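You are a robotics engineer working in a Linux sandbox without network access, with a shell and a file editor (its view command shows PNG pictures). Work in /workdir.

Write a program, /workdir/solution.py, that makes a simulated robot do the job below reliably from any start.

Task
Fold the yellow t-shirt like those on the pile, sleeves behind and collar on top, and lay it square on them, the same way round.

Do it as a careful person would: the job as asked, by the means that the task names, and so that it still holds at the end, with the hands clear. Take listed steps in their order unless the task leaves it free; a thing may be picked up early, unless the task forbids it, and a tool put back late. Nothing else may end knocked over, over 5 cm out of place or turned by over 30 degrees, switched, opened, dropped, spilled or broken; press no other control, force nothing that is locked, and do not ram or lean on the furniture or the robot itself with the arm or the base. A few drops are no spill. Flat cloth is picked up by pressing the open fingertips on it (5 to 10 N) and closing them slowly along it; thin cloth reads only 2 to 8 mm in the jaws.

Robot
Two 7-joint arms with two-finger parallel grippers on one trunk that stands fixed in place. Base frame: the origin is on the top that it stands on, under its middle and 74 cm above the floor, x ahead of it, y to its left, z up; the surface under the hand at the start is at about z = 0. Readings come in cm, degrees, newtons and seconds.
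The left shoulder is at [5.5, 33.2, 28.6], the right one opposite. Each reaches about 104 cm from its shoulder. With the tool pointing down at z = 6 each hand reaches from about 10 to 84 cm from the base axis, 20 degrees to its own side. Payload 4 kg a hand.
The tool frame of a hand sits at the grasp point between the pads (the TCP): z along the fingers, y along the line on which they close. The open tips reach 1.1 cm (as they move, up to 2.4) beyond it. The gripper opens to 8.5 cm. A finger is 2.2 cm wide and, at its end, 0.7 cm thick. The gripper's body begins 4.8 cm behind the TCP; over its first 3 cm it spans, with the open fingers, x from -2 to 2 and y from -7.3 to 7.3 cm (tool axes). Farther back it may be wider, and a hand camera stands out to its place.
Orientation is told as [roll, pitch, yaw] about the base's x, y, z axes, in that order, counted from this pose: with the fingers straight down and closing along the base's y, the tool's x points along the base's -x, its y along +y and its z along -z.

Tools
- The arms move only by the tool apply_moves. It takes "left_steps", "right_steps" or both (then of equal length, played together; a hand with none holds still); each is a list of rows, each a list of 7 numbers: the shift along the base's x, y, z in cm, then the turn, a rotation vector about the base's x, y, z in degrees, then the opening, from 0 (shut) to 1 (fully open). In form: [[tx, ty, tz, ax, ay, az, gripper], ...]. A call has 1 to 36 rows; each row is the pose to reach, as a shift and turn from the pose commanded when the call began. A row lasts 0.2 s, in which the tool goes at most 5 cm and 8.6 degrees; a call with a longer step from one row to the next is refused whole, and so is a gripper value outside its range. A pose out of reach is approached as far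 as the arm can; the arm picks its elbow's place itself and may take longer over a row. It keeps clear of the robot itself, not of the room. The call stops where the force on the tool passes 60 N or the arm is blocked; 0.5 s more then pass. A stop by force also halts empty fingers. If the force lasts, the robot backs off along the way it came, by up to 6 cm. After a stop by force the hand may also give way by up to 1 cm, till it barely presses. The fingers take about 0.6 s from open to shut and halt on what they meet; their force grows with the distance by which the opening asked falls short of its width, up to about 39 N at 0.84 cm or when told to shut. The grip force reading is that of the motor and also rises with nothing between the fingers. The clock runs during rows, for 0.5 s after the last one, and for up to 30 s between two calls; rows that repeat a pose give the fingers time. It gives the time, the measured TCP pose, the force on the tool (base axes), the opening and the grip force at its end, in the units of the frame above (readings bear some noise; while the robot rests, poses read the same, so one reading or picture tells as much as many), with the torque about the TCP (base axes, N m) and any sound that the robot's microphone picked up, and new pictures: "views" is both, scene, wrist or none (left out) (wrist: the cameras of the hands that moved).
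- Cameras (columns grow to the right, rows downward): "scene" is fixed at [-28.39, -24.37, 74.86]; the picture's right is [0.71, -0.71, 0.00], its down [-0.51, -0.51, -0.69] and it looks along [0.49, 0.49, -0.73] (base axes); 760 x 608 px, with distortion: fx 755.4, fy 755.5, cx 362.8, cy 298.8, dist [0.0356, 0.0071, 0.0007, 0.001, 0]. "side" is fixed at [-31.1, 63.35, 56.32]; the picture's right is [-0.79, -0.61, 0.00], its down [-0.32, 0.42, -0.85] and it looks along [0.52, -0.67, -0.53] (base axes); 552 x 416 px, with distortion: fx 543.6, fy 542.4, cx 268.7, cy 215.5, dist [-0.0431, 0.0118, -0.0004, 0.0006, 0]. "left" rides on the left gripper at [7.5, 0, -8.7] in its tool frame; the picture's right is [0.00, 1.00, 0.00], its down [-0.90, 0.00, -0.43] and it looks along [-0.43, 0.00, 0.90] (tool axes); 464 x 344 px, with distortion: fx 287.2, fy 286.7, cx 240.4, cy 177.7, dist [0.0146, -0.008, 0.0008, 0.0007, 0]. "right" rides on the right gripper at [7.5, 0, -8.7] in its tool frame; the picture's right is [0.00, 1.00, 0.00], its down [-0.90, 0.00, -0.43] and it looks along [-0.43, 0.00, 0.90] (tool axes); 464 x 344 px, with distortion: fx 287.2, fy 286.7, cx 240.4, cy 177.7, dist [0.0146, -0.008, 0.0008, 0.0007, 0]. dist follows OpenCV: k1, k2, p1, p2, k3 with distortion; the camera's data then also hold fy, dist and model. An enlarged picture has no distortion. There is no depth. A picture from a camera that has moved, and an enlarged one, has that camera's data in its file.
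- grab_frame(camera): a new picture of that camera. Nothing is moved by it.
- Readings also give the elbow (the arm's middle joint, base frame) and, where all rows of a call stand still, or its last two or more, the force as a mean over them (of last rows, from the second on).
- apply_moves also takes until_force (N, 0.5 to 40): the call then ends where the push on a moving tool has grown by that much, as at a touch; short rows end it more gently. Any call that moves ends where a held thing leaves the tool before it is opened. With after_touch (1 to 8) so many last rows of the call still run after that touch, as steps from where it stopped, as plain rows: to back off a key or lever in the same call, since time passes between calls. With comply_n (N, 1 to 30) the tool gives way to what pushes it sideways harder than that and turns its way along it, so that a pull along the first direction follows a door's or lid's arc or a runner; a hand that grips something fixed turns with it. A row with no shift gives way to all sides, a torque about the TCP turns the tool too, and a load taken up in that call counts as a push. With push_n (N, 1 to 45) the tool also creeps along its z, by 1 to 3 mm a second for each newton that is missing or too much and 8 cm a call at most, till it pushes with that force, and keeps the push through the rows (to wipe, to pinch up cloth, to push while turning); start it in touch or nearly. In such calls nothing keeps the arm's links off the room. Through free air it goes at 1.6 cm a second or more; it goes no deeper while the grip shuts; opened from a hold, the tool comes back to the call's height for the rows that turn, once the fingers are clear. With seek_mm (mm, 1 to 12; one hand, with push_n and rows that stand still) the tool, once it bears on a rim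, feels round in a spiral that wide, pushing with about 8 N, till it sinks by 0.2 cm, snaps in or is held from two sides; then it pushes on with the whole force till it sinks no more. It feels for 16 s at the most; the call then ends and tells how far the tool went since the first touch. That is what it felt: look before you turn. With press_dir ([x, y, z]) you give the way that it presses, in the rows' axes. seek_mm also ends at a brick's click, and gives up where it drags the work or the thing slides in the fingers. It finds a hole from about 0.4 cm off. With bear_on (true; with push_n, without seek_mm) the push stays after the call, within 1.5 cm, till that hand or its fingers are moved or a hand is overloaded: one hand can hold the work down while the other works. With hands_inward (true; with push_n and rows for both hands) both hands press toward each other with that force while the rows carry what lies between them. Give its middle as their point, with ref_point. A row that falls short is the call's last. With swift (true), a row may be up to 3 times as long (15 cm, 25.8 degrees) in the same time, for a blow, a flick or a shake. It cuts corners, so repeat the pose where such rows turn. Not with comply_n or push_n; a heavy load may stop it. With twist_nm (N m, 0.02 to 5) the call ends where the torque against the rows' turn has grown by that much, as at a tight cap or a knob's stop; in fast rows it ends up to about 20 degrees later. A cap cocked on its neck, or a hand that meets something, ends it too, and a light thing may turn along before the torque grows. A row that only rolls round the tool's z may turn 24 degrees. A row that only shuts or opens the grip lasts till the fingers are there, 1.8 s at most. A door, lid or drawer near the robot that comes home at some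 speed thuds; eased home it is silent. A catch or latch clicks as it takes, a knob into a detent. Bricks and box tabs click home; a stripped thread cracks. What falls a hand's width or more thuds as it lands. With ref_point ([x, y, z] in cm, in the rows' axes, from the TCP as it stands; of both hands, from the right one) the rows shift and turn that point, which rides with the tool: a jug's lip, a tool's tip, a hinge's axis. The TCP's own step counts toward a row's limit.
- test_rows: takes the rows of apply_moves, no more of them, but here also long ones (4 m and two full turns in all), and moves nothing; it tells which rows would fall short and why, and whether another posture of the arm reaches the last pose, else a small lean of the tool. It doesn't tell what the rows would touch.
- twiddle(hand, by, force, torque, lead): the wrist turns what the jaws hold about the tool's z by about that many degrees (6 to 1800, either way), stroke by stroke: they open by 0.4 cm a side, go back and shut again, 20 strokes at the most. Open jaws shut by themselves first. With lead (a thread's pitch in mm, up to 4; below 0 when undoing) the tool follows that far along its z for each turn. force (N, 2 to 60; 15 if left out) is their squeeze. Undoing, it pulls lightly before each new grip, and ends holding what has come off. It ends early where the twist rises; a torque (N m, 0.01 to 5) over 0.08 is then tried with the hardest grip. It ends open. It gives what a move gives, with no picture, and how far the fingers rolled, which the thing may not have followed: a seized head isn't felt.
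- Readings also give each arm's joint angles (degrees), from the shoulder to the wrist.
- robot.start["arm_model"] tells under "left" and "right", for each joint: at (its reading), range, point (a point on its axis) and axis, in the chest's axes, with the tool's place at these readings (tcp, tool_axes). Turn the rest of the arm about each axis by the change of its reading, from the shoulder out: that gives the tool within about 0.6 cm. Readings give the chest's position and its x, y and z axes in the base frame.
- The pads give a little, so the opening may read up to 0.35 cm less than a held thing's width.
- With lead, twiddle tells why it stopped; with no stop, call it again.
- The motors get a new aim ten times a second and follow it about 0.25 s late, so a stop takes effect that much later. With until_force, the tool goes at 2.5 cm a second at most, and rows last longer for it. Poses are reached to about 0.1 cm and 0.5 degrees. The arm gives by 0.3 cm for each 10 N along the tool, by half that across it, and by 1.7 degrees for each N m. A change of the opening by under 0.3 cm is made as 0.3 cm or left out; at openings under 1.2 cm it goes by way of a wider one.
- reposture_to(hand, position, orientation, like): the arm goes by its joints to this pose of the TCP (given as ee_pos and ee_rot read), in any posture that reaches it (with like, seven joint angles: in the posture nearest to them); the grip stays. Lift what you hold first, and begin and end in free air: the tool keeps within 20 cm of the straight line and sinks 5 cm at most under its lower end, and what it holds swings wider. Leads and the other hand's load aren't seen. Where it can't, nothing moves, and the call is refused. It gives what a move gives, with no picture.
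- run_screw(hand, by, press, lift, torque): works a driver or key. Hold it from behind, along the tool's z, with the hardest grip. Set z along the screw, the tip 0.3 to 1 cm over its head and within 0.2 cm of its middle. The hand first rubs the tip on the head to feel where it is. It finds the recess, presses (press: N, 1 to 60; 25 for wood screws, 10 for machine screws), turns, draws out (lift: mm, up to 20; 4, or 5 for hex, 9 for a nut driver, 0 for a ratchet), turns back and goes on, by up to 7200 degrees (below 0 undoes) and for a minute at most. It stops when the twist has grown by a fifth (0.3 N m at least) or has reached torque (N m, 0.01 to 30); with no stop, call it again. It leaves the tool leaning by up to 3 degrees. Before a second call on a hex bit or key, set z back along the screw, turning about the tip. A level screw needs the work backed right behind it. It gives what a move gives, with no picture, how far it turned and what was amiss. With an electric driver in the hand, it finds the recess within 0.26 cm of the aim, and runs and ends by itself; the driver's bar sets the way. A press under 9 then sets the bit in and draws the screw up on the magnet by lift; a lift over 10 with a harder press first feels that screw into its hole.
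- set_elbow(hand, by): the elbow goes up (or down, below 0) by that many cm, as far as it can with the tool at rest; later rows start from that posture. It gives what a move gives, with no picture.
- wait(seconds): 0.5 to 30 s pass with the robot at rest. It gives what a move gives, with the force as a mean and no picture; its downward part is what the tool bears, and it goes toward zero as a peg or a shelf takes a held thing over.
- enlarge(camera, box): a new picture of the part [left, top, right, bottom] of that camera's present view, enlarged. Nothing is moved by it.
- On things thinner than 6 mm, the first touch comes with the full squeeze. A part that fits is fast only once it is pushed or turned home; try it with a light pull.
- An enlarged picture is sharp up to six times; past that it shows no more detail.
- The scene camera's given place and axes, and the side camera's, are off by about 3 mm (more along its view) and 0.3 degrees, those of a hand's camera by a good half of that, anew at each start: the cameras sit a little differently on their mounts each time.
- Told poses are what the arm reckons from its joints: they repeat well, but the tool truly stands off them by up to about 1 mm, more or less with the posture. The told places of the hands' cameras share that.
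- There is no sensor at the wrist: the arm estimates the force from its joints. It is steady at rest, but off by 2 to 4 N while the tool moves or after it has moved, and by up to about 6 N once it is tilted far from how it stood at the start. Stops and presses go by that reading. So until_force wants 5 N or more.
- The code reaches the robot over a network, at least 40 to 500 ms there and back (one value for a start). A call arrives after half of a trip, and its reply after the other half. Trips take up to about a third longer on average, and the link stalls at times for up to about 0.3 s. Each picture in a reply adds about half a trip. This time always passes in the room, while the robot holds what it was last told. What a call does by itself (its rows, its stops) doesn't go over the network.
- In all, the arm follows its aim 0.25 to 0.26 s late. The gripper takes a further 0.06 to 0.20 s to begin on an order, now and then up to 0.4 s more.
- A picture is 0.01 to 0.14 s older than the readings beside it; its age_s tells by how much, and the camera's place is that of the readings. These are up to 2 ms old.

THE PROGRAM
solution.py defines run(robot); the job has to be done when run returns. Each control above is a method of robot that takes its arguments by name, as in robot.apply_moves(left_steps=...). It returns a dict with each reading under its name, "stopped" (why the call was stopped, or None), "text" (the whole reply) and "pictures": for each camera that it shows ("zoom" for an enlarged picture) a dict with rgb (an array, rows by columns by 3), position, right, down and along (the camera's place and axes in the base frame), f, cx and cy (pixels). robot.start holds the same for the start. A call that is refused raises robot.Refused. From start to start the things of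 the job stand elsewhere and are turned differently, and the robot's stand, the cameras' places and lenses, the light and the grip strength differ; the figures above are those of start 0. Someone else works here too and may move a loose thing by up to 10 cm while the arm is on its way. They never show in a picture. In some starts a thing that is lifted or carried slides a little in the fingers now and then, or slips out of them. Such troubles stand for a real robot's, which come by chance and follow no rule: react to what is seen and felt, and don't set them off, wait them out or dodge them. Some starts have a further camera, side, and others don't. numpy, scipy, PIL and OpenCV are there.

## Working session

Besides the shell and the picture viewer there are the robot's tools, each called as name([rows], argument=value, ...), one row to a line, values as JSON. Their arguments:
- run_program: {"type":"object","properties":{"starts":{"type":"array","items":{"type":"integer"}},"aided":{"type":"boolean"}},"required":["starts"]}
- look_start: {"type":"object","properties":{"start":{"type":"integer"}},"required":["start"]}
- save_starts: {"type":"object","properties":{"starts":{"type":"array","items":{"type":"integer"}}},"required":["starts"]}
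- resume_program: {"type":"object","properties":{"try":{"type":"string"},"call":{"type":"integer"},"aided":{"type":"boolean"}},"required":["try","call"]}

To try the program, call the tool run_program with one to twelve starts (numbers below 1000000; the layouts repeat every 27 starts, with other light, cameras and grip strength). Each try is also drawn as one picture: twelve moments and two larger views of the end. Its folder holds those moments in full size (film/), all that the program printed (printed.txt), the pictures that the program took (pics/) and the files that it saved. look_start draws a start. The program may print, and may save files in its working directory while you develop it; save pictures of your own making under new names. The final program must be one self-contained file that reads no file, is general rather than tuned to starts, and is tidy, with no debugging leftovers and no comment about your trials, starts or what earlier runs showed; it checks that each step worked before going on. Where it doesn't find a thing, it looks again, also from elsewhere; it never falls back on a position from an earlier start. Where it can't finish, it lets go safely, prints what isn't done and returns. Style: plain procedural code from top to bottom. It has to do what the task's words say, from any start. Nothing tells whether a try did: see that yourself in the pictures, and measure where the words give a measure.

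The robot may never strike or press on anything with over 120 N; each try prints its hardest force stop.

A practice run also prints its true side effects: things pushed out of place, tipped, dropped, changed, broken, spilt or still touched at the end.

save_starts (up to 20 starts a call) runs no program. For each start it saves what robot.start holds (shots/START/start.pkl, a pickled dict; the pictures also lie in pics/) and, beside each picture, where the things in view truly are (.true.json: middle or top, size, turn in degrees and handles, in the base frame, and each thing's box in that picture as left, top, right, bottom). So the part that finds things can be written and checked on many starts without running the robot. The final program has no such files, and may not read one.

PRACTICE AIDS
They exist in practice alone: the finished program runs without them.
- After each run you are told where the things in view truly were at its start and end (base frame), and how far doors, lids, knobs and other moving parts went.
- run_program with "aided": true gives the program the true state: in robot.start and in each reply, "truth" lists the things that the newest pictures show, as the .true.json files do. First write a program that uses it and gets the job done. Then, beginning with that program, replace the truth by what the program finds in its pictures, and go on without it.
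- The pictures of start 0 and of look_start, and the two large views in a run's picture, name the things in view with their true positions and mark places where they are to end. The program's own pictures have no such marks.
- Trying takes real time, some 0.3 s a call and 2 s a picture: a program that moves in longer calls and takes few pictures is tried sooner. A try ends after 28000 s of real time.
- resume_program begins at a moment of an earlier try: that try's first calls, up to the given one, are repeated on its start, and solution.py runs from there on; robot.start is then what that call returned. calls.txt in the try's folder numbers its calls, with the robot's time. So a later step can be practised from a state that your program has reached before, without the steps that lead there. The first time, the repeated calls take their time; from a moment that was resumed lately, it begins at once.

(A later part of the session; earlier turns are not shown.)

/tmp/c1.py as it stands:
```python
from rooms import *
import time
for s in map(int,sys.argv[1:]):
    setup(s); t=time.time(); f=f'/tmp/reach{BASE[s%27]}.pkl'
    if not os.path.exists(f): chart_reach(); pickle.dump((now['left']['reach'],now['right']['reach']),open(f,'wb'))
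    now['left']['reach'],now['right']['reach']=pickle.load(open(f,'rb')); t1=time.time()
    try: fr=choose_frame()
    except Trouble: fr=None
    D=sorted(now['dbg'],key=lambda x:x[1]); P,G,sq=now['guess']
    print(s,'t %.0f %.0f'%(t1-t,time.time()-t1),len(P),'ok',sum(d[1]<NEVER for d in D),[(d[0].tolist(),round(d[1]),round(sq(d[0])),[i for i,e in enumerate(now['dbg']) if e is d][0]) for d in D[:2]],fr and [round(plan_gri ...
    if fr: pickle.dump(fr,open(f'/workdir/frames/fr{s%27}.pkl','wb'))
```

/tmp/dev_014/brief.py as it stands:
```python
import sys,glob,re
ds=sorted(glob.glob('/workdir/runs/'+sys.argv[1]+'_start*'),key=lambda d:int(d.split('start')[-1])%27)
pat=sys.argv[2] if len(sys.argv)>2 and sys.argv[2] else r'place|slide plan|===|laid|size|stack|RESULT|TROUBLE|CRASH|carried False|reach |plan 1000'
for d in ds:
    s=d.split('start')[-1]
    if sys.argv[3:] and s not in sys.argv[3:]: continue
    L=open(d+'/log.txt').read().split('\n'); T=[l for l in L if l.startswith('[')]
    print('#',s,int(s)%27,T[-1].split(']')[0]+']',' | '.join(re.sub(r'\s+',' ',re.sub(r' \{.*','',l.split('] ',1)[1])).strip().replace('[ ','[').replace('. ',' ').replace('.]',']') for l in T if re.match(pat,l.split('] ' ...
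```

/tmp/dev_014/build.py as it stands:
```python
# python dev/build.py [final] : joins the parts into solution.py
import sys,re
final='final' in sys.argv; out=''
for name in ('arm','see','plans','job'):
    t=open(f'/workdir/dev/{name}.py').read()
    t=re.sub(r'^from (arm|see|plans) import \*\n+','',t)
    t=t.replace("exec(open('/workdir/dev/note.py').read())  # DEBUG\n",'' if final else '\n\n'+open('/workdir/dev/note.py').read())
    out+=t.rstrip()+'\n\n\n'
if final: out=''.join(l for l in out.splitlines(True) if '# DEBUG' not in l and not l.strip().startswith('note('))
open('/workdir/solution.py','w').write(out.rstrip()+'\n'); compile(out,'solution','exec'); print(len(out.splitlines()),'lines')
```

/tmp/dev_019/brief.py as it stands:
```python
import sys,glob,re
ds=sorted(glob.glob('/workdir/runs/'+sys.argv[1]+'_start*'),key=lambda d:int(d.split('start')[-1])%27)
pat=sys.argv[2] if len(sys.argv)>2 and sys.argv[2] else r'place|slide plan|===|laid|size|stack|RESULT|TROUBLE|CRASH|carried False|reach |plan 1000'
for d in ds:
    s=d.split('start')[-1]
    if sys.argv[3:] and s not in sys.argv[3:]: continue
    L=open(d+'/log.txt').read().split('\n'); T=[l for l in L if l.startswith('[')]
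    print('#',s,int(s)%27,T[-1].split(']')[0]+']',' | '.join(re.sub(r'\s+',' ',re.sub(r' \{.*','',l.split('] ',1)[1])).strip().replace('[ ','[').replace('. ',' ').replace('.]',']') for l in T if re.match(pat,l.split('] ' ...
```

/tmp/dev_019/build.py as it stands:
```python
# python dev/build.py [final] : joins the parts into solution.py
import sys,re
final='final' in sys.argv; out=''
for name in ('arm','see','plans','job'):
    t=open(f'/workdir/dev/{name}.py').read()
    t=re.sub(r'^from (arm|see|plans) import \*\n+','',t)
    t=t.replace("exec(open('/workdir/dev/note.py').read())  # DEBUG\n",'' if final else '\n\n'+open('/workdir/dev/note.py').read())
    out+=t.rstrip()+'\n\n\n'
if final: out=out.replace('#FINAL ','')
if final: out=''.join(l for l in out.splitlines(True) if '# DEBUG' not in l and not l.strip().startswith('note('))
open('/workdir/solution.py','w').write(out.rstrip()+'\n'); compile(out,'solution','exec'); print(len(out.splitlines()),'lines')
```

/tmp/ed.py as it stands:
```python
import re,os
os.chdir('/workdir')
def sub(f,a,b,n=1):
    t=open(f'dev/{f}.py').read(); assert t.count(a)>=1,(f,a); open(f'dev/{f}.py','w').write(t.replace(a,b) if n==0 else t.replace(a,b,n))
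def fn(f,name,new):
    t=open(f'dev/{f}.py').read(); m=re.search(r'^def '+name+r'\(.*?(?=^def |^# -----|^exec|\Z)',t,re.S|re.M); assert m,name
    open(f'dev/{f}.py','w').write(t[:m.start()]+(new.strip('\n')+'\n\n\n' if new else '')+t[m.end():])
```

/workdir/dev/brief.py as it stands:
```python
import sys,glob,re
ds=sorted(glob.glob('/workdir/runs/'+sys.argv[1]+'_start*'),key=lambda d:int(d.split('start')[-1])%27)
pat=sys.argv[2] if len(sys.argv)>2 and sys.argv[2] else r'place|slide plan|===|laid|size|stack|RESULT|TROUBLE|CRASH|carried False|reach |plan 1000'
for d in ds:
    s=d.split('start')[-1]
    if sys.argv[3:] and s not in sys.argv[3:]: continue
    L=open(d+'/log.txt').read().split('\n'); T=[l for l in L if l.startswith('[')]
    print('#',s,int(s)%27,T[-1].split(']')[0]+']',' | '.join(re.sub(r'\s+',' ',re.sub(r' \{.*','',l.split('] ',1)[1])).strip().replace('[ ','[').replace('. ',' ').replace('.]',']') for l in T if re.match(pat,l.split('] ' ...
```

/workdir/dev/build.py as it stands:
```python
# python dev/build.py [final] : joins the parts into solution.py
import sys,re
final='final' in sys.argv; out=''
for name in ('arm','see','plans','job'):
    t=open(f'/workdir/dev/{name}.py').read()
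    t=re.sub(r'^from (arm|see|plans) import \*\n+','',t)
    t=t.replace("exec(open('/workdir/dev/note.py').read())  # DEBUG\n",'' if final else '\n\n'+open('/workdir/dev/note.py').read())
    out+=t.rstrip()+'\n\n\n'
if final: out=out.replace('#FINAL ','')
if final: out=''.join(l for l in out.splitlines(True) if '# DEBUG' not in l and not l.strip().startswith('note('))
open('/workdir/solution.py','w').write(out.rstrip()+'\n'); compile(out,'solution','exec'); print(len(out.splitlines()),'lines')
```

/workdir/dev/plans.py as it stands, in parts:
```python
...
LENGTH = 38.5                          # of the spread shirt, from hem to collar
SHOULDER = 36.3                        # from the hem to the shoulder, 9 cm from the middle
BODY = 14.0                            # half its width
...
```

```bash
cd /workdir; export OMP_NUM_THREADS=1 OPENBLAS_NUM_THREADS=1; python - <<'E'
import sys; sys.path.insert(0,'/tmp')
from ed import *
sub('plans','SHOULDER = 36.3 ','SHOULDER = 35.8 ')
E
cp -r frames /tmp/frames_019; rm /tmp/reach*.pkl; cd /tmp; (time python c1.py 0 1 2 3 4 5 6 7 8 9 10 11 12 13 > c1a.txt 2>&1) 2>&1 | grep real & (python c1.py 14 15 16 17 18 19 20 21 22 23 24 25 26 > c1b.txt 2>&1); wait; cat c1a.txt c1b.txt; cat /tmp/rooms.py
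```

```text
real	5m17.672s
0 t 13 25 9471 ok 6 [([-25.0, 21.0, 52.5], 44, 0, 9), ([-29.0, 21.0, 45.0], 46, 1, 25)] [7, 10, 9, 5, 13]
1 t 0 25 9453 ok 6 [([-25.0, 21.0, 52.5], 44, 0, 9), ([-29.0, 21.0, 45.0], 46, 1, 25)] [7, 10, 9, 5, 13]
2 t 0 22 6004 ok 4 [([23.0, -5.0, 52.5], 101, 20, 103), ([25.0, -3.0, 52.5], 103, 18, 116)] [12, 23, 15, 22, 9]
3 t 0 23 9453 ok 6 [([-25.0, 21.0, 52.5], 43, 0, 9), ([-29.0, 21.0, 45.0], 46, 1, 25)] [7, 10, 9, 5, 13]
4 t 0 15 6503 ok 2 [([25.0, -1.0, 60.0], 56, 2, 1), ([23.0, -3.0, 67.5], 90, 1, 0)] [10, 9, 8, 23, 5]
5 t 11 24 8374 ok 6 [([31.0, 11.0, 165.0], 33, 0, 4), ([31.0, 11.0, 172.5], 36, 0, 2)] [4, 3, 14, 2, 10]
6 t 0 18 5999 ok 1 [([23.0, -3.0, 60.0], 90, 5, 4), ([21.0, 9.0, 307.5], 1000, 0, 66)] [10, 25, 9, 22, 19]
7 t 0 19 8866 ok 4 [([31.0, 13.0, 180.0], 30, 1, 17), ([29.0, 9.0, 165.0], 33, 1, 2)] [5, 3, 7, 4, 11]
8 t 0 21 9572 ok 7 [([-25.0, 21.0, 52.5], 42, 0, 11), ([-29.0, 21.0, 45.0], 45, 1, 3)] [7, 9, 9, 4, 12]
9 t 0 16 6187 ok 1 [([25.0, -1.0, 60.0], 72, 3, 1), ([21.0, 9.0, 307.5], 1000, 0, 75)] [10, 8, 9, 23, 20]
10 t 0 23 7863 ok 5 [([31.0, 13.0, 157.5], 39, 0, 36), ([31.0, 17.0, 150.0], 42, 0, 18)] [4, 6, 17, 5, 7]
11 t 0 19 6054 ok 2 [([23.0, -3.0, 60.0], 98, 10, 6), ([25.0, -3.0, 52.5], 101, 16, 48)] [16, 25, 9, 22, 17]
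12 t 0 10 5182 ok 0 [([-21.0, 43.0, 105.0], 1000, 0, 80), ([-17.0, 37.0, 105.0], 1001, 1, 120)] None
13 t 0 21 7601 ok 7 [([29.0, -5.0, 52.5], 50, 7, 12), ([27.0, -1.0, 60.0], 54, 1, 17)] [4, 3, 7, 14, 15]
14 t 13 25 9480 ok 8 [([-25.0, 21.0, 52.5], 44, 0, 18), ([-29.0, 21.0, 45.0], 46, 1, 3)] [7, 10, 9, 5, 13]
15 t 18 13 6659 ok 1 [([25.0, -3.0, 60.0], 48, 0, 0), ([27.0, -1.0, 52.5], 1001, 1, 2)] [6, 8, 8, 17, 9]
16 t 0 23 9491 ok 6 [([-25.0, 21.0, 52.5], 42, 0, 9), ([-29.0, 21.0, 45.0], 45, 1, 25)] [7, 9, 9, 4, 13]
17 t 0 23 9486 ok 7 [([-25.0, 21.0, 52.5], 42, 0, 11), ([-29.0, 21.0, 45.0], 45, 1, 3)] [7, 9, 9, 5, 13]
18 t 16 30 11771 ok 8 [([-19.0, -21.0, 322.5], 90, 8, 90), ([-21.0, -21.0, 307.5], 101, 1, 22)] [9, 33, 14, 12, 15]
19 t 0 26 8312 ok 5 [([31.0, 11.0, 157.5], 37, 0, 12), ([31.0, 13.0, 165.0], 39, 1, 9)] [3, 5, 17, 3, 7]
20 t 0 20 6740 ok 2 [([25.0, -1.0, 60.0], 70, 2, 5), ([23.0, -5.0, 60.0], 76, 4, 0)] [18, 8, 9, 23, 11]
21 t 0 21 9454 ok 6 [([-25.0, 21.0, 52.5], 42, 0, 9), ([-29.0, 21.0, 45.0], 45, 1, 25)] [7, 9, 9, 4, 12]
22 t 13 4 6539 ok 0 [([-9.0, -27.0, 315.0], 1000, 0, 58), ([-15.0, -27.0, 82.5], 1001, 1, 37)] None
23 t 13 46 10926 ok 11 [([-21.0, -23.0, 315.0], 67, 3, 109), ([-23.0, -25.0, 300.0], 71, 0, 53)] [11, 11, 9, 23, 10]
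24 t 0 22 9441 ok 6 [([-25.0, 21.0, 52.5], 42, 0, 9), ([-29.0, 21.0, 45.0], 45, 1, 25)] [7, 9, 9, 4, 12]
25 t 0 16 8710 ok 5 [([29.0, 9.0, 172.5], 21, 1, 13), ([29.0, 11.0, 157.5], 33, 0, 12)] [3, 4, 5, 2, 7]
26 t 0 19 5911 ok 2 [([27.0, -1.0, 217.5], 127, 44, 20), ([27.0, -1.0, 210.0], 151, 41, 13)] [8, 14, 42, 4, 15]
import sys,glob,pickle,re,os; sys.path.insert(0,'/workdir/dev'); os.chdir('/tmp')
from plans import *; from fake import Fake; from walls import *; import common
BASE={}
for l in (0,1,3,8,14,16,17,21,24): BASE[l]=27
for l in (2,4,6,9,11,12,13,15,20,26): BASE[l]=29
for l in (5,7,10,19,25): BASE[l]=34
BASE.update({18:45,22:49,23:50})
def setup(s):
    """room of layout s%27: the map of its stance with the true pile; the heap moved to its true place"""
    l=s%27; b=BASE[l]; now.clear(); now['missed']=[]; room.clear()
    rb=Fake(l); now['robot']=rb; now['reply']=rb.start
    r,sh=pickle.load(open(f'/tmp/room{b}.pkl','rb')); room.update(r); read_arms(rb.start)
    if l not in (18,22,23):
        T=common.truth(l); T0=common.truth(b%27); w=T['folded white t-shirt']
        room['pile']=dict(room['pile'],middle=np.array(w['centre'][:2]),way=toward(w['yaw']+90.))
        y,y0=T['yellow t-shirt'],T0['yellow t-shirt']; d=lambda y:heading(np.array(y['neck'][:2])-y['own_corners'][0][:2])
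        sh=dict(sh,**{k:moved(sh[k],np.r_[y['centre'][:2],d(y)-d(y0)],np.array(y0['centre'][:2])) for k in ('area','outline')})
    return sh
```

```bash
cd /workdir; export OMP_NUM_THREADS=1 OPENBLAS_NUM_THREADS=1; cp dev/job.py /tmp/job_keep.py; sed -i "/^        raise Trouble('enough')  # DEBUG/d" dev/job.py; cd /tmp; (python dry.py 0 4 > d1.txt 2>&1 &  python dry.py 7 18 > d2.txt 2>&1; wait); cat d1.txt d2.txt; cp /tmp/job_keep.py /workdir/dev/job.py; cat /workdir/dev/fake.py
```

```text
0 0 20s 91 hops 
     slide plan 10.8 3.7 [-15.  10.   0.] [-25.  20. 120.] 3.0 | plan 1.7 | plan 7.1 | plan 8.8 | plan 12.7 | plan 4.2 | plan 8.2 | slide plan 34.3 7.8 [-19.  28.   0.] [-21.  18. 165.] 9.8 | plan 3.0 | plan 26.5 | RESULT [-0.6  0.4 -0.   0. ] 0 [19.4 17.7]
4 4 15s 59 hops 
     slide plan 8.8 2.9 [ 11. -13.   0.] [  35.    5. -180.] 1.6 | plan 1.7 | plan 6.0 | plan 20.3 | plan 5.4 | plan 20.5 | plan 8.0 | slide plan 14.1 5.5 [29.  7.  0.] [  23.  -15. -165.] 2.4 | plan 0.4 | plan 8.5 | RESULT [-0.5  0.4  0.2  0.1] 0 [19.4 17.7]
7 7 11s 38 hops 
     slide plan 6.3 1.1 [13. 14.  0.] [ 21.  12. -30.] 2.8 | plan 0.4 | plan 5.2 | plan 6.3 | plan 10.4 | plan 14.9 | plan 6.3 | plan 6.2 | RESULT [-0.7  0.2 -0.   0.1] 0 [19.3 17.8]
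18 18 20s 77 hops 
     slide plan 27.8 4.1 [ -7. -15.   0.] [-25. -17. -75.] 3.1 | plan 1.6 | plan 23.6 | plan 9.5 | plan 13.5 | plan 13.6 | plan 14.0 | slide plan 13.2 6.4 [-12. -27.   0.] [-28.   3.  45.] 3.4 | plan 4.8 | plan 6.1 | RESULT [-0.7  0.3 -0.   0. ] 0 [19.4 17.7]
# kinematic stand-in for the robot, to catch bugs before a run
import sys,os,copy; sys.path.insert(0,'/workdir/dev')
import numpy as np, common, kin
from scipy.spatial.transform import Rotation as Rot
class Fake:
    class Refused(Exception): pass
    def __init__(s,i):
        s.start=common.load(i); s.start['truth']=list(common.truth(i).values()); s.r=dict(s.start,left_opening=.2,right_opening=.2); s.q={h:np.array(s.r[h+'_joint angles']) for h in('left','right')}
    def rep(s,dt):
        s.r=dict(s.r); s.r['t']=round(s.r['t']+dt,1)
        for h,q in s.q.items():
            p,R,_,_=kin.fk(h,q); s.r[h+'_ee_pos']=np.round(p,2).tolist(); s.r[h+'_ee_rot']=np.round(Rot.from_matrix(R@kin.R0).as_euler('xyz',degrees=True),1).tolist(); s.r[h+'_joint angles']=np.round(q,1).tolist()
        return s.r
    def reposture_to(s,hand,position,orientation,like):
        s.q[hand]=np.array(like); return s.rep(2)
    def apply_moves(s,**k):
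        for h in s.q:
            if h+'_steps' in k:
                rows=np.array(k[h+'_steps']); assert len(rows)<=36; d=np.diff(np.r_[np.zeros((1,7)),rows],axis=0); assert np.linalg.norm(d[:,:3],axis=1).max()<=5
                p,R,_,_=kin.fk(h,s.q[h])
                for r in rows: s.q[h],e=kin.ik(h,s.q[h],p+r[:3],Rot.from_rotvec(r[3:6],degrees=True).as_matrix()@R)
        return s.rep(0.5+0.2*len(rows))
    def test_rows(s,**k): return {'text':'every row is in reach'}
    def grab_frame(s,camera): return s.r
```

```bash
cd /workdir; python dev/build.py
```

```text
1479 lines
```

run_program(starts=[378,382,383,406,418,412,435,447,442,467,468,478], aided=true)

```text
start 378: the program ran to its end; ended at 359 s after 132 calls; force stops 0; side effects: none; picture: runs/020_start378/film.png
truly, at the start (base frame, cm): yellow t-shirt middle [-14.4, 10.9, 2.3], its own corners (two of the hem, then the upper outer ends) [[-19.4, 3.3, 0.2], [-10.3, 4.0, 1.5], [-4.3, 8.4, 1.1], [-23.9, 15.8, 0.1]], the middle of its top edge [-4.3, 16.0, 1.4], 24% lying open; folded white t-shirt middle [24.2, -2.7, 3.0], turned -53.0 degrees; folded teal t-shirt middle [24.3, -2.1, 1.0], turned -55.0 degrees
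truly, at the end (base frame, cm): yellow t-shirt middle [-24.6, 18.3, 0.6], its own corners (two of the hem, then the upper outer ends) [[-26.1, -3.8, 0.2], [-46.9, 14.7, 0.2], [-31.2, 33.5, 0.1], [-2.6, 12.5, 0.2]], the middle of its top edge [-14.2, 30.9, 0.2], 85% lying open
Not done: enough

start 382: the program ran to its end; ended at 274 s after 99 calls; force stops 0; side effects: none; picture: runs/020_start382/film.png
truly, at the start (base frame, cm): yellow t-shirt middle [10.9, -12.7, 2.3], its own corners (two of the hem, then the upper outer ends) [[5.4, -20.0, 0.2], [14.5, -19.9, 1.5], [20.8, -15.8, 1.1], [1.7, -7.2, 0.1]], the middle of its top edge [21.2, -8.3, 1.4], 24% lying open; folded white t-shirt middle [43.1, -23.8, 3.0], turned -11.0 degrees; folded teal t-shirt middle [42.8, -23.5, 1.0], turned -13.0 degrees
truly, at the end (base frame, cm): yellow t-shirt middle [27.2, -1.1, 0.4], its own corners (two of the hem, then the upper outer ends) [[29.5, -24.2, 0.4], [7.9, -12.5, 0.3], [12.6, 18.3, 0.7], [50.4, -3.4, 0.8]], the middle of its top edge [35.2, 14.4, 0.3], 92% lying open; folded white t-shirt middle [43.1, -23.8, 3.0], turned -11.0 degrees; folded teal t-shirt middle [42.8, -23.5, 1.0], turned -13.0 degrees
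Not done: enough

start 383: the program ran to its end; ended at 271 s after 102 calls; force stops 0; side effects: none; picture: runs/020_start383/film.png
truly, at the start (base frame, cm): yellow t-shirt middle [13.5, 16.2, 2.3], its own corners (two of the hem, then the upper outer ends) [[4.6, 14.3, 0.2], [11.5, 8.3, 1.5], [18.9, 7.3, 1.1], [10.0, 26.3, 0.1]], the middle of its top edge [24.2, 12.7, 1.4], 24% lying open; folded white t-shirt middle [29.8, -20.4, 3.0], turned -63.0 degrees; folded teal t-shirt middle [29.9, -19.5, 1.0], turned -66.0 degrees
truly, at the end (base frame, cm): yellow t-shirt middle [30.1, 11.4, 0.3], its own corners (two of the hem, then the upper outer ends) [[50.9, 21.0, 0.6], [45.0, -6.8, 0.3], [15.7, -7.2, 0.7], [26.4, 35.1, 0.9]], the middle of its top edge [13.4, 15.6, 0.2], 96% lying open
Not done: enough

start 406: the program ran to its end; ended at 354 s after 107 calls; force stops 0; side effects: none; picture: runs/020_start406/film.png
truly, at the start (base frame, cm): yellow t-shirt middle [-18.1, 10.8, 2.3], its own corners (two of the hem, then the upper outer ends) [[-22.9, 3.1, 0.2], [-13.8, 4.0, 1.5], [-7.9, 8.7, 1.1], [-27.8, 15.4, 0.1]], the middle of its top edge [-8.2, 16.2, 1.4], 24% lying open; folded white t-shirt middle [22.4, -3.3, 3.0], turned -63.0 degrees; folded teal t-shirt middle [22.4, -2.9, 1.0], turned -66.0 degrees
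truly, at the end (base frame, cm): yellow t-shirt middle [-23.3, 22.3, 0.3], its own corners (two of the hem, then the upper outer ends) [[-25.1, -2.4, 0.2], [-46.7, 15.9, 1.1], [-34.8, 43.4, 0.9], [-0.1, 16.5, 0.8]], the middle of its top edge [-13.7, 35.8, 0.2], 95% lying open
Not done: enough

start 418: the program ran to its end; ended at 243 s after 95 calls; force stops 0; side effects: none; picture: runs/020_start418/film.png
truly, at the start (base frame, cm): yellow t-shirt middle [9.5, -13.9, 2.3], its own corners (two of the hem, then the upper outer ends) [[4.9, -21.7, 0.2], [13.9, -20.6, 1.5], [19.7, -15.9, 1.1], [-0.3, -9.5, 0.1]], the middle of its top edge [19.3, -8.4, 1.4], 24% lying open; folded white t-shirt middle [47.4, -24.7, 3.0], turned -39.0 degrees; folded teal t-shirt middle [47.2, -23.8, 1.0], turned -41.0 degrees
truly, at the end (base frame, cm): yellow t-shirt middle [27.4, -7.0, 0.6], its own corners (two of the hem, then the upper outer ends) [[28.7, -28.5, 0.2], [6.2, -13.0, 1.3], [19.5, 8.9, 0.1], [46.1, -12.1, 0.1]], the middle of its top edge [36.9, 5.7, 0.2], 87% lying open; folded white t-shirt middle [47.4, -24.7, 3.0], turned -39.0 degrees; folded teal t-shirt middle [47.2, -23.8, 1.0], turned -41.0 degrees
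Not done: enough

start 412: the program ran to its end; ended at 310 s after 117 calls; force stops 0; side effects: none; picture: runs/020_start412/film.png
truly, at the start (base frame, cm): yellow t-shirt middle [13.1, 14.3, 2.3], its own corners (two of the hem, then the upper outer ends) [[4.1, 13.2, 0.2], [10.5, 6.7, 1.5], [17.9, 5.1, 1.1], [10.5, 24.7, 0.1]], the middle of its top edge [23.5, 10.0, 1.4], 24% lying open; folded white t-shirt middle [28.7, -22.3, 3.0], turned -103.0 degrees; folded teal t-shirt middle [29.1, -21.9, 1.0], turned -106.0 degrees
truly, at the end (base frame, cm): yellow t-shirt middle [35.9, 11.8, 0.7], its own corners (two of the hem, then the upper outer ends) [[53.1, 23.7, 0.9], [53.8, 0.1, 0.2], [28.1, -5.4, 0.1], [32.1, 28.7, 0.1]], the middle of its top edge [20.5, 11.7, 0.2], 81% lying open; folded white t-shirt middle [28.7, -22.3, 3.0], turned -103.0 degrees; folded teal t-shirt middle [29.1, -21.9, 1.0], turned -106.0 degrees
Not done: enough

start 435: the program ran to its end; ended at 315 s after 136 calls; force stops 0; side effects: none; picture: runs/020_start435/film.png
truly, at the start (base frame, cm): yellow t-shirt middle [-14.7, 13.8, 2.3], its own corners (two of the hem, then the upper outer ends) [[-20.4, 6.7, 0.2], [-11.2, 6.5, 1.5], [-4.8, 10.4, 1.1], [-23.7, 19.6, 0.1]], the middle of its top edge [-4.2, 17.9, 1.4], 24% lying open; folded white t-shirt middle [22.4, -3.6, 3.0], turned -65.0 degrees; folded teal t-shirt middle [22.4, -3.2, 1.0], turned -68.0 degrees
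truly, at the end (base frame, cm): yellow t-shirt middle [-25.0, 23.0, 0.4], its own corners (two of the hem, then the upper outer ends) [[-21.3, -1.3, 1.3], [-45.7, 12.6, 0.9], [-40.0, 40.5, 0.4], [-1.4, 22.3, 0.9]], the middle of its top edge [-17.5, 38.2, 0.2], 95% lying open
Not done: enough

start 447: the program ran to its end; ended at 241 s after 89 calls; force stops 0; side effects: none; picture: runs/020_start447/film.png
truly, at the start (base frame, cm): yellow t-shirt middle [4.6, -13.9, 2.3], its own corners (two of the hem, then the upper outer ends) [[0.4, -22.0, 0.2], [9.4, -20.4, 1.5], [14.9, -15.3, 1.1], [-5.4, -10.0, 0.1]], the middle of its top edge [14.1, -7.9, 1.4], 24% lying open; folded white t-shirt middle [43.3, -24.2, 3.0], turned -24.0 degrees; folded teal t-shirt middle [42.8, -23.3, 1.0], turned -27.0 degrees
truly, at the end (base frame, cm): yellow t-shirt middle [24.4, -6.1, 0.7], its own corners (two of the hem, then the upper outer ends) [[27.8, -27.8, 2.8], [8.1, -18.0, 0.2], [11.5, 5.1, 0.1], [45.3, -7.3, 0.4]], the middle of its top edge [29.6, 7.4, 0.1], 81% lying open; folded white t-shirt middle [43.3, -24.2, 3.0], turned -24.0 degrees; folded teal t-shirt middle [42.8, -23.3, 1.0], turned -27.0 degrees
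Not done: enough

start 442: the program ran to its end; ended at 292 s after 111 calls; force stops 0; side effects: none; picture: runs/020_start442/film.png
truly, at the start (base frame, cm): yellow t-shirt middle [12.3, 15.6, 2.3], its own corners (two of the hem, then the upper outer ends) [[3.3, 14.3, 0.2], [9.9, 7.9, 1.5], [17.3, 6.5, 1.1], [9.5, 26.0, 0.1]], the middle of its top edge [22.8, 11.6, 1.4], 24% lying open; folded white t-shirt middle [28.9, -18.3, 3.0], turned -101.0 degrees; folded teal t-shirt middle [29.4, -17.9, 1.0], turned -104.0 degrees
truly, at the end (base frame, cm): yellow t-shirt middle [33.8, 11.4, 0.6], its own corners (two of the hem, then the upper outer ends) [[56.1, 19.6, 0.2], [46.0, -6.4, 0.7], [18.9, 0.1, 0.1], [31.8, 31.1, 0.1]], the middle of its top edge [18.0, 16.9, 0.2], 87% lying open; folded white t-shirt middle [28.9, -18.3, 3.0], turned -101.0 degrees
Not done: enough

start 467: the program ran to its end; ended at 329 s after 123 calls; force stops 0; side effects: none; picture: runs/020_start467/film.png
truly, at the start (base frame, cm): yellow t-shirt middle [-10.2, 11.3, 2.3], its own corners (two of the hem, then the upper outer ends) [[-16.1, 4.4, 0.2], [-7.0, 4.0, 1.5], [-0.5, 7.7, 1.1], [-19.2, 17.3, 0.1]], the middle of its top edge [0.3, 15.2, 1.4], 24% lying open; folded white t-shirt middle [28.2, -8.2, 3.0], turned -41.0 degrees; folded teal t-shirt middle [28.1, -7.3, 1.0], turned -43.0 degrees
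truly, at the end (base frame, cm): yellow t-shirt middle [-26.0, 17.5, 0.6], its own corners (two of the hem, then the upper outer ends) [[-22.9, -4.9, 0.2], [-44.9, 13.1, 0.2], [-35.4, 30.2, 0.2], [-6.3, 13.9, 0.1]], the middle of its top edge [-17.4, 32.1, 0.4], 85% lying open
Not done: enough

start 468: the program ran to its end; ended at 287 s after 113 calls; force stops 0; side effects: none; picture: runs/020_start468/film.png
truly, at the start (base frame, cm): yellow t-shirt middle [8.5, -14.7, 2.3], its own corners (two of the hem, then the upper outer ends) [[3.9, -22.5, 0.2], [12.9, -21.4, 1.5], [18.7, -16.6, 1.1], [-1.4, -10.4, 0.1]], the middle of its top edge [18.2, -9.1, 1.4], 24% lying open; folded white t-shirt middle [43.6, -20.8, 3.0], turned -31.0 degrees; folded teal t-shirt middle [43.2, -19.8, 1.0], turned -34.0 degrees
truly, at the end (base frame, cm): yellow t-shirt middle [26.2, -0.2, 0.6], its own corners (two of the hem, then the upper outer ends) [[30.0, -22.1, 0.2], [5.0, -10.9, 0.2], [17.2, 12.1, 0.1], [43.1, -2.1, 0.1]], the middle of its top edge [34.0, 15.3, 0.2], 88% lying open; folded white t-shirt middle [43.6, -20.8, 3.0], turned -31.0 degrees; folded teal t-shirt middle [43.2, -19.8, 1.0], turned -34.0 degrees
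Not done: enough

start 478: the program ran to its end; ended at 250 s after 80 calls; force stops 0; side effects: none; picture: runs/020_start478/film.png
truly, at the start (base frame, cm): yellow t-shirt middle [9.0, 13.5, 2.3], its own corners (two of the hem, then the upper outer ends) [[0.1, 11.4, 0.2], [7.2, 5.6, 1.5], [14.6, 4.7, 1.1], [5.4, 23.6, 0.1]], the middle of its top edge [19.7, 10.2, 1.4], 24% lying open; folded white t-shirt middle [27.6, -20.1, 3.0], turned -100.0 degrees; folded teal t-shirt middle [28.1, -19.7, 1.0], turned -102.0 degrees
truly, at the end (base frame, cm): yellow t-shirt middle [29.4, 11.4, 0.5], its own corners (two of the hem, then the upper outer ends) [[52.2, 16.2, 0.7], [40.9, -8.8, 0.9], [16.6, 1.0, 0.1], [31.8, 31.7, 0.2]], the middle of its top edge [13.5, 18.6, 0.2], 90% lying open
Not done: enough
```

```bash
cd /workdir; python dev/brief.py 020 'laid|spread size|=== spread|TROUBLE|CRASH|carried False|NO WAY' | cut -c1-520; grep -h REFUSED runs/020*/log.txt | sed 's/.*\] *\(.*Refused\)/\1/' | cut -c1-260 | sort | uniq -c | sort -rn | head; grep -h '\] test' runs/020*/log.txt | cut -d']' -f2 | cut -c1-200| sort | uniq -c | sort -rn | head; python dev/states.py 020 '-3:' 56 280 2
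```

```text
# 378 0 [913s t=359.1] NO WAY | NO WAY | NO WAY | laid 26.8 41.6 print 0.0 | spread size [26.8 41.6] [26.2 26.5 26.8 26.7 26.6] False [7.6 -0.9] | === spread 26.8 7.0 118 3 | spread size [35.6 40.3] [34 35.3 33.7 33.8 32.7] True [1.6 -0.4] | === spread 34.9 2.0 70 5 | spread size [34.4 38.1] [31.9 33.3 33.5 32.1 30.8] True [-0 -0] | TROUBLE enough
# 406 1 [851s t=353.8] NO WAY | NO WAY | NO WAY | NO WAY | NO WAY | laid 26.1 44.5 print 0.32000000000000006 | spread size [26.1 44.5] [25.7 25.8 25.9 26.3 26 ] False [7.1 -0.2] | === spread 25.9 7.0 92 3 | spread size [37 43.6] [34.5 35.7 36.1 35.2 33.9] True [1.2 0.1] | TROUBLE enough
# 435 3 [803s t=314.7] NO WAY | NO WAY | NO WAY | NO WAY | NO WAY | NO WAY | NO WAY | NO WAY | NO WAY | NO WAY | laid 28.8 40.6 print 0.0 | spread size [28.8 40.6] [26.1 26.2 26.2 26.3 26.1] False [7.1 -0.9] | === spread 26.2 7.0 103 3 | NO WAY | spread size [37.7 42.9] [35.5 36.9 37.1 34.5 33.8] True [0.8 -1.7] | TROUBLE enough
# 382 4 [843s t=273.9] NO WAY | NO WAY | NO WAY | NO WAY | laid 24.6 44.3 print 0.20000000000000004 | spread size [24.6 44.3] [24.4 24.6 24.6 24.7 24.5] False [8.3 -2.2] | === spread 24.6 7.0 118 3 | spread size [36.7 43.1] [33.7 35.3 36.2 34.4 32.4] True [1.7 -3.3] | TROUBLE enough
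# 383 5 [723s t=271.2] NO WAY | NO WAY | NO WAY | laid 25.2 43.3 print 0.16000000000000003 | spread size [25.2 43.3] [25 25.2 24.8 25.1 25.1] False [7.4 0.1] | === spread 25.1 7.0 118 3 | spread size [37.3 43.4] [34.3 35.7 36.6 35.1 33.6] True [0.7 0.1] | TROUBLE enough
# 412 7 [834s t=309.6] NO WAY | NO WAY | NO WAY | laid 26.1 44.0 print 0.16000000000000003 | spread size [26.1 44 ] [25.4 25.7 25.8 26.1 25.6] False [7.3 1.3] | === spread 25.9 7.0 92 3 | spread size [36.6 41 ] [34.8 36 34.5 33.6 32.2] True [-2.8 1.9] | === spread 34.8 2.2 70 5 | spread size [33.6 35.2] [31.5 32.9 33 32.2 30.9] True [-3.6 1.3] | TROUBLE enough
# 467 8 [901s t=329.1] NO WAY | NO WAY | NO WAY | NO WAY | NO WAY | NO WAY | NO WAY | NO WAY | NO WAY | NO WAY | NO WAY | NO WAY | NO WAY | NO WAY | NO WAY | NO WAY | NO WAY | NO WAY | NO WAY | NO WAY | NO WAY | laid 26.6 43.6 print 0.28 | spread size [26.6 43.6] [25.2 25.4 25.6 25.6 25.5] False [7.2 -2.4] | === spread 25.5 7.0 103 5.5 | spread size [36.2 37.5] [34 35.4 35.9 34 33 ] True [1.2 -2.5] | === spread 35.7 1.8 70 5 | spread size [34.4 36.4] [32 33.3 34.1 32.4 31.4] True [-1.3 -2.4] | TROUBLE enough
# 468 9 [790s t=287.2] NO WAY | NO WAY | NO WAY | NO WAY | NO WAY | NO WAY | NO WAY | NO WAY | laid 25.8 43.8 print 0.08000000000000002 | spread size [25.8 43.8] [25.6 25.7 25.8 25.7 25.5] False [7.1 -0.8] | === spread 25.7 7.0 103 5.5 | spread size [37.2 34.4] [33.9 35.5 36.5 34.7 33 ] True [0.9 -1.1] | TROUBLE enough
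# 442 10 [783s t=292.0] NO WAY | NO WAY | NO WAY | laid 26.8 43.5 print 0.12000000000000002 | spread size [26.8 43.5] [25.6 25.6 25.5 25.7 25.4] False [6.6 -0.4] | === spread 25.6 6.6 103 3 | spread size [35.1 43.8] [33.4 34.7 32.7 32.9 31.9] True [0.4 -0.9] | === spread 33.8 2.9 70 5 | spread size [35.9 35.9] [33.2 34.6 34.9 33.4 31.8] True [-2.1 -1.3] | TROUBLE enough
# 418 13 [832s t=243.2] NO WAY | NO WAY | NO WAY | laid 26.7 44.2 print 0.08000000000000002 | spread size [26.7 44.2] [26.4 26.6 26.5 26.8 26.8] False [5.6 -0.5] | === spread 26.6 5.6 92 3 | spread size [35.9 41 ] [33.8 35.3 33 34 33.1] True [1 -0.3] | === spread 34.4 1.8 70 5 | spread size [35.5 35.9] [33.1 34.4 34.3 33.6 32.5] True [-1.6 -0.2] | TROUBLE enough
# 447 15 [796s t=241.2] NO WAY | NO WAY | NO WAY | NO WAY | laid 27.0 44.0 print 0.08000000000000002 | spread size [27 44] [25.8 25.8 25.4 25.6 25.5] False [5.6 -2.2] | === spread 25.6 5.6 103 3 | spread size [35.6 43.5] [34 35.2 33.6 34 32.8] True [0.5 -3 ] | === spread 34.9 1.8 70 5 | spread size [34.1 36.2] [31.9 33.4 33.3 31.9 31 ] True [-1 -2.7] | TROUBLE enough
# 478 19 [644s t=249.8] NO WAY | NO WAY | NO WAY | NO WAY | laid 25.8 44.3 print 0.12000000000000002 | spread size [25.8 44.3] [25.2 25.5 25.6 25.7 25.6] False [7.2 0.7] | === spread 25.6 7.0 103 5.5 | spread size [36.9 36.5] [34.2 35.6 36.5 35 33.1] True [1.5 1.1] | TROUBLE enough
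     39 Refused: it found no way there; nothing moved 
     54  test every row is in reach 
```

View /workdir/dev/v.png

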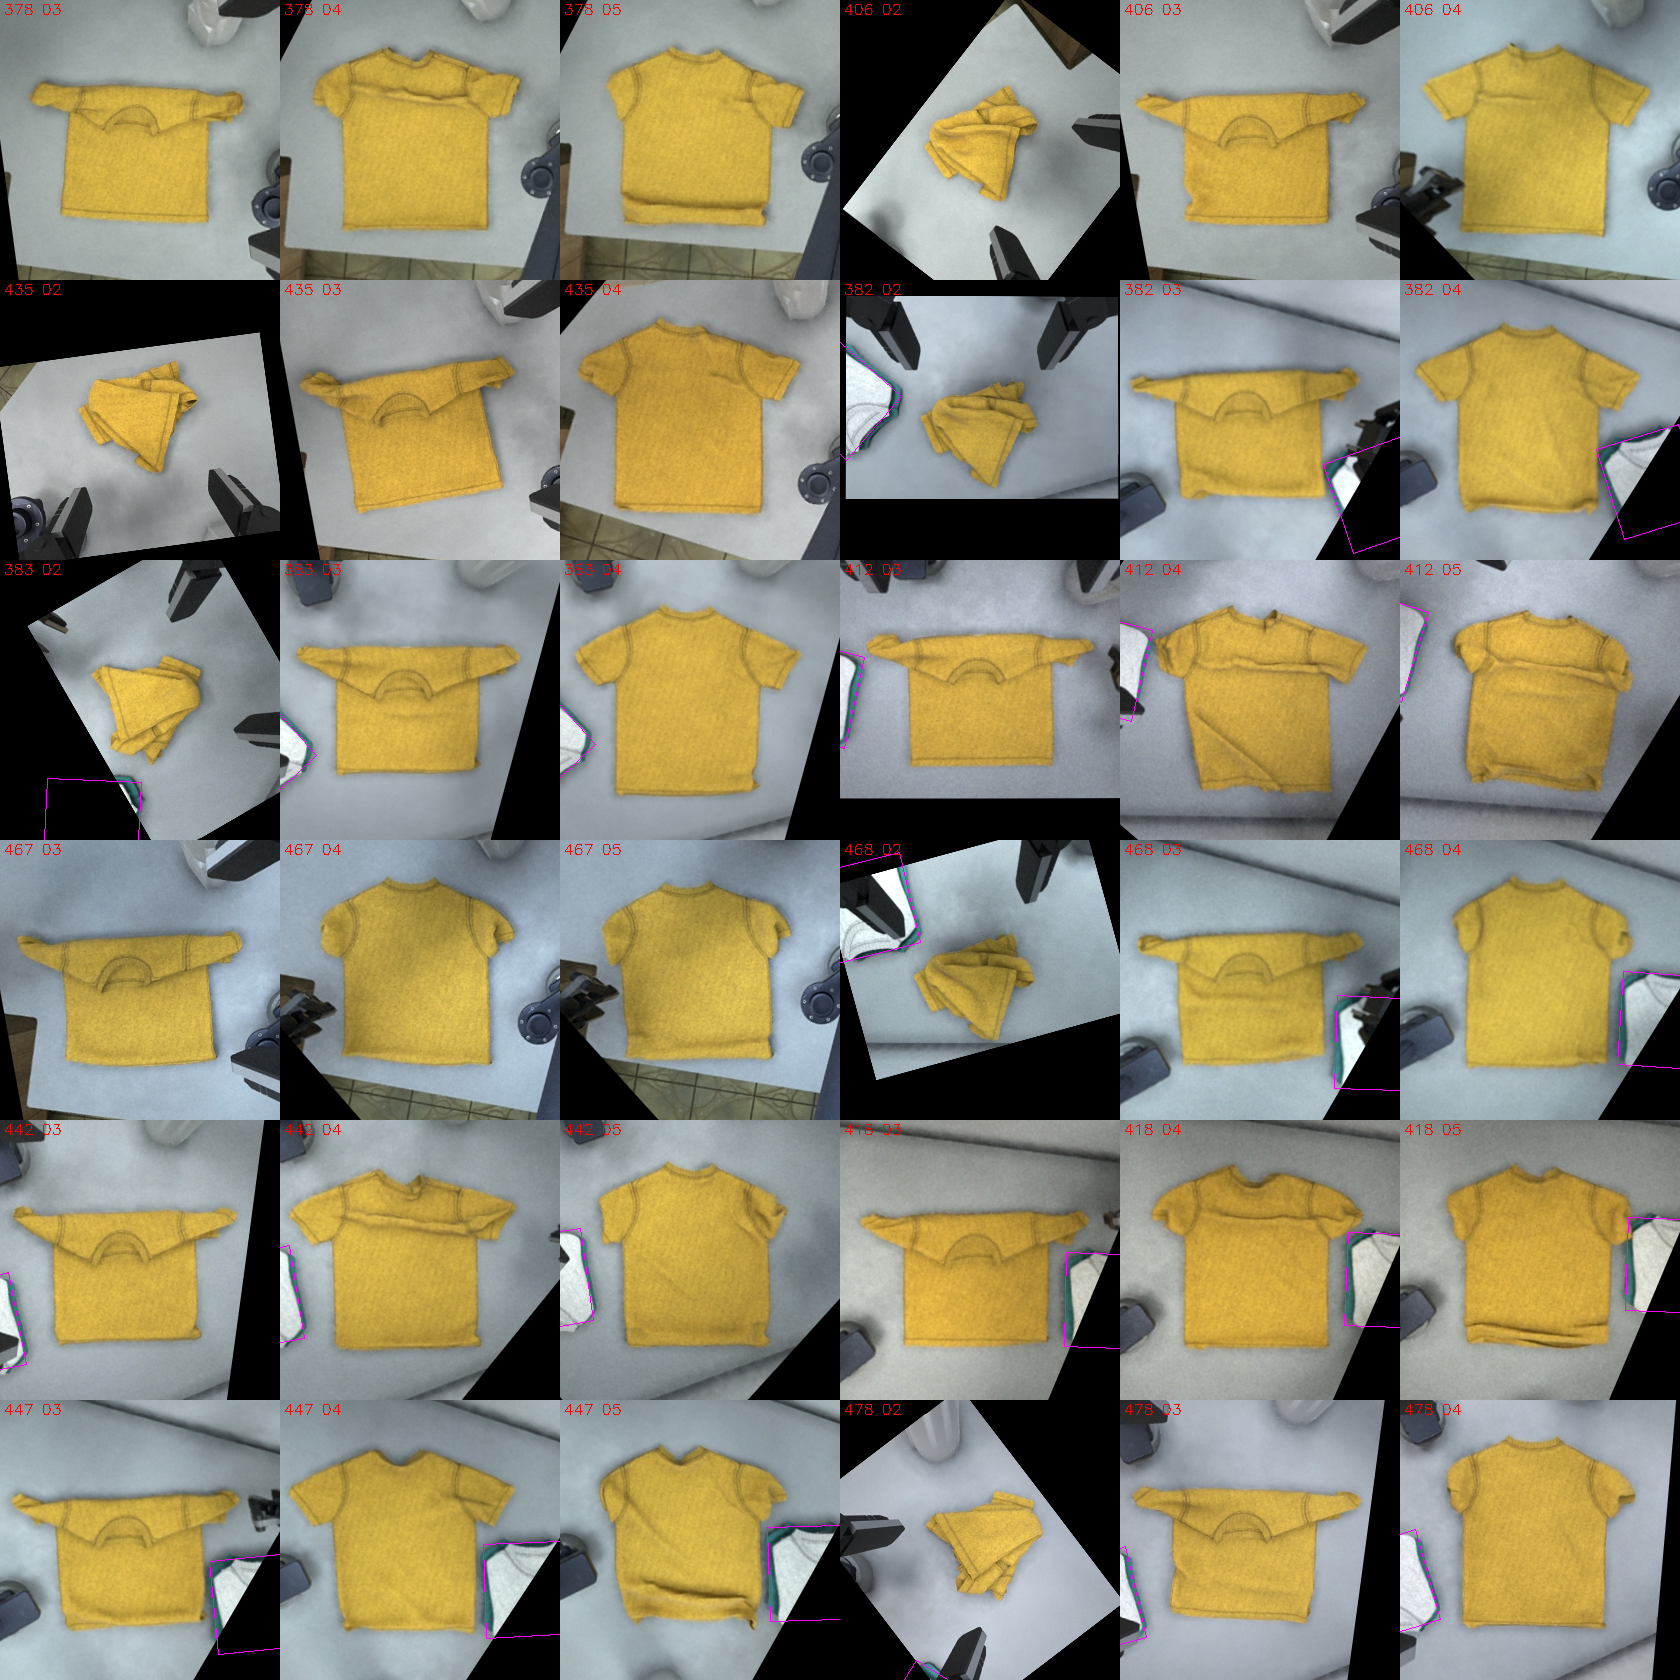

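```bash
cd /workdir; grep -n -A22 'def smooth' /tmp/dev_019/job.py /tmp/dev_019/plans.py | cut -d- -f3- | cut -c1-200; grep -l '=== smooth' runs/*/log.txt | head -20; cat runs/020_start467/log.txt | grep -E 'REFUSED|NO WAY|look' | cut -c1-220 | head -40
```

```text
/tmp/dev_019/job.py:231:def smooth(shirt):
    """Take out folds across the chest."""
    for _ in range(2):
        frame = frame_of(shirt)
        note('spread size', [], np.round(size_of(shirt), 1), neck_of(shirt, frame) is not None)
        if size_of(shirt)[0] > LENGTH - 1.2:
            break
        grips = easiest([(3 * abs(aside - 10), smooth_grips(frame[1], spot(frame, ends_at(shirt, frame, SIDES * aside)[:, 0] - 0.8, SIDES * aside)))
                         for aside in (10, 13, 7)])
        if grips is None:
            break
        note('=== smooth')
        carry(grips, shirt)
        shirt = find_shirt(np.r_[shirt["outline"], shirt["outline"] + 3 * frame[1]], frame[1], 0.4)
    note('smooth size', [], np.round(size_of(shirt), 1))
    return shirt


def middle_line(shirt, folded, half):
    """The frame through the middles of hem and collar; with one side folded, the hem's is `half` in from the other edge."""
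    frame = frame_of(shirt)
    edges = np.median(edges_at(shirt, frame, np.arange(2, 9)), axis=0)
    if folded:

/tmp/dev_019/plans.py:47:def smooth_grips(way, pinches):
    """Lift the shoulders away from the hem, to take out folds across the chest."""
    return [{"path": over_pile(at_height(pinch + np.array([0, 0.5, 2.5, 5, 6])[:, None] * way, [0.1, 5, 8, 4, 0.8])), "closing": heading(way), "wipe": 1.5 * way, "fussy": 8}
            for pinch in pinches]


def side_grips(frame, side, pinches, widths):
    """Turn a sleeve and the hem's corner over, so that the fold runs at the given distances from the middle."""
    inward, grips = -side * across(frame[1]), []
    for pinch, width, last in zip(pinches, widths, (1.3, 0.8)):
        travel = 2 * (side * within(frame, pinch)[1] - width - 1.1)
        grips.append({"path": arc(pinch, pinch + travel * inward, 0.45 * travel + 0.3, last), "closing": heading(inward),
                      "wipe": 3.5 * inward})
    return grips


def half_grips(way, pinches, ends):
    """Turn the hem over onto the shoulders."""
    return [{"path": arc(pinch, end, 15.5, 1.5), "closing": heading(way), "wipe": 3.5 * way} for pinch, end in zip(pinches, ends)]


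def pile_grips(way, pinches, offsets, end, turn_over):
    """Lift the folded shirt by the edge from which it reaches along `way`, and lay that edge at the frame `end`."""
runs/014_start56/log.txt
runs/014_start61/log.txt
runs/014_start85/log.txt
runs/019_start325/log.txt
runs/019_start329/log.txt
runs/019_start333/log.txt
runs/019_start338/log.txt
runs/019_start342/log.txt
runs/019_start355/log.txt
runs/019_start361/log.txt
runs/019_start368/log.txt
runs/019_start374/log.txt
[18s t=16.7] look right 12.0 
[24s t=19.9] NO WAY {'left': ([-80.0, -37.0, -45.0, 126.0, -25.0, 82.0, -135.0], [61.0, 11.0, -1.0, 53.0, -5.0, 106.0, -153.0])} 
[24s t=19.9] no way to look left 12.0 
[24s t=19.9] NO WAY {'left': ([-80.0, -37.0, -45.0, 126.0, -25.0, 82.0, -135.0], [88.0, 2.0, 3.0, 68.0, 10.0, 87.0, -23.0])} 
[24s t=19.9] no way to look left 14.1 
[24s t=19.9] NO WAY {'left': ([-80.0, -37.0, -45.0, 126.0, -25.0, 82.0, -135.0], [92.0, 25.0, 7.0, 31.0, 15.0, 114.0, -81.0])} 
[24s t=19.9] no way to look left 21.0 
[24s t=19.9] NO WAY {'left': ([-80.0, -37.0, -45.0, 126.0, -25.0, 82.0, -135.0], [33.0, 2.0, -6.0, 74.0, -18.0, 87.0, -46.0])} 
[24s t=19.9] no way to look left 24.0 
[25s t=19.9] NO WAY {'left': ([-80.0, -37.0, -45.0, 126.0, -25.0, 82.0, -135.0], [67.0, 18.0, -10.0, 62.0, -33.0, 94.0, 68.0])} 
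[25s t=19.9] no way to look left 3.0 
[25s t=19.9] NO WAY {'left': ([-80.0, -37.0, -45.0, 126.0, -25.0, 82.0, -135.0], [92.0, 19.0, -6.0, 47.0, -18.0, 98.0, 48.0])} 
[25s t=19.9] no way to look left 6.1 
[25s t=19.9] NO WAY {'left': ([-80.0, -37.0, -45.0, 126.0, -25.0, 82.0, -135.0], [43.0, 10.0, -14.0, 89.0, -38.0, 82.0, -1.0])} 
[25s t=19.9] no way to look left 16.1 
[25s t=19.9] NO WAY {'left': ([-80.0, -37.0, -45.0, 126.0, -25.0, 82.0, -135.0], [41.0, 15.0, -12.0, 66.0, -43.0, 109.0, 120.0])} 
[25s t=19.9] no way to look left 18.4 
[25s t=19.9] NO WAY {'right': ([62.0, 11.0, 1.0, 54.0, -5.0, 106.0, -153.0], [76.0, 4.0, -5.0, 76.0, -20.0, 113.0, -30.0])} 
[25s t=19.9] no way to look right 21.1 
[37s t=30.7] look right 29.3 
[43s t=34.0] NO WAY {'right': ([42.0, 3.0, -15.0, 88.0, -24.0, 112.0, 20.0], [79.0, 1.0, -7.0, 78.0, -25.0, 80.0, 31.0])} 
[43s t=34.0] no way to look right 5.2 
[43s t=34.0] NO WAY {'right': ([42.0, 3.0, -15.0, 88.0, -24.0, 112.0, 20.0], [91.0, 21.0, -5.0, 44.0, -17.0, 98.0, 17.0])} 
[43s t=34.0] no way to look right 9.2 
[43s t=34.0] REFUSED right [ 42.   3. -15.  88. -24. 112.  20.] [ 46.   9.  -9.  69. -42. 101.  52.] [ -80.  -37.  -45.  126.  -25.   82. -135.] Refused: it found no way there; nothing moved 
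[46s t=36.1] REFUSED right [ 41.   6. -16.  78. -33. 106.  36.] [ 46.   9.  -9.  69. -42. 101.  52.] [ -80.  -37.  -45.  126.  -25.   82. -135.] Refused: it found no way there; nothing moved 
[46s t=36.1] REFUSED right [ 41.   6. -16.  78. -33. 106.  36.] [ 46.   9.  -9.  69. -42. 101.  52.] [ -80.  -37.  -45.  126.  -25.   82. -135.] Refused: it found no way there; nothing moved 
[48s t=37.8] REFUSED right [ 40.   8. -16.  74. -37. 103.  43.] [ 46.   9.  -9.  69. -42. 101.  52.] [ -80.  -37.  -45.  126.  -25.   82. -135.] Refused: it found no way there; nothing moved 
[48s t=37.8] NO WAY {'right': ([40.0, 8.0, -16.0, 74.0, -37.0, 103.0, 43.0], [46.0, 9.0, -9.0, 69.0, -42.0, 101.0, 52.0])} 
[48s t=37.8] no way to look right 10.3 
[48s t=37.8] NO WAY {'right': ([40.0, 8.0, -16.0, 74.0, -37.0, 103.0, 43.0], [60.0, 25.0, -8.0, 38.0, -27.0, 112.0, -54.0])} 
[48s t=37.8] no way to look right 17.0 
[49s t=40.0] look right 18.1 
[58s t=50.8] look right 7.9 
[62s t=53.8] NO WAY {'right': ([45.0, 9.0, -7.0, 57.0, -22.0, 104.0, -92.0], [88.0, 6.0, 3.0, 60.0, 11.0, 113.0, 100.0])} 
[62s t=53.8] no way to look right 5.0 
[62s t=53.8] NO WAY {'left': ([-80.0, -37.0, -45.0, 126.0, -25.0, 82.0, -135.0], [87.0, 6.0, 3.0, 60.0, 11.0, 113.0, 100.0])} 
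[62s t=53.8] no way to look left 5.4 
[63s t=53.8] NO WAY {'left': ([-80.0, -37.0, -45.0, 126.0, -25.0, 82.0, -135.0], [43.0, -2.0, -0.0, 65.0, -2.0, 101.0, -15.0])} 
[63s t=53.8] no way to look left 16.9 
```

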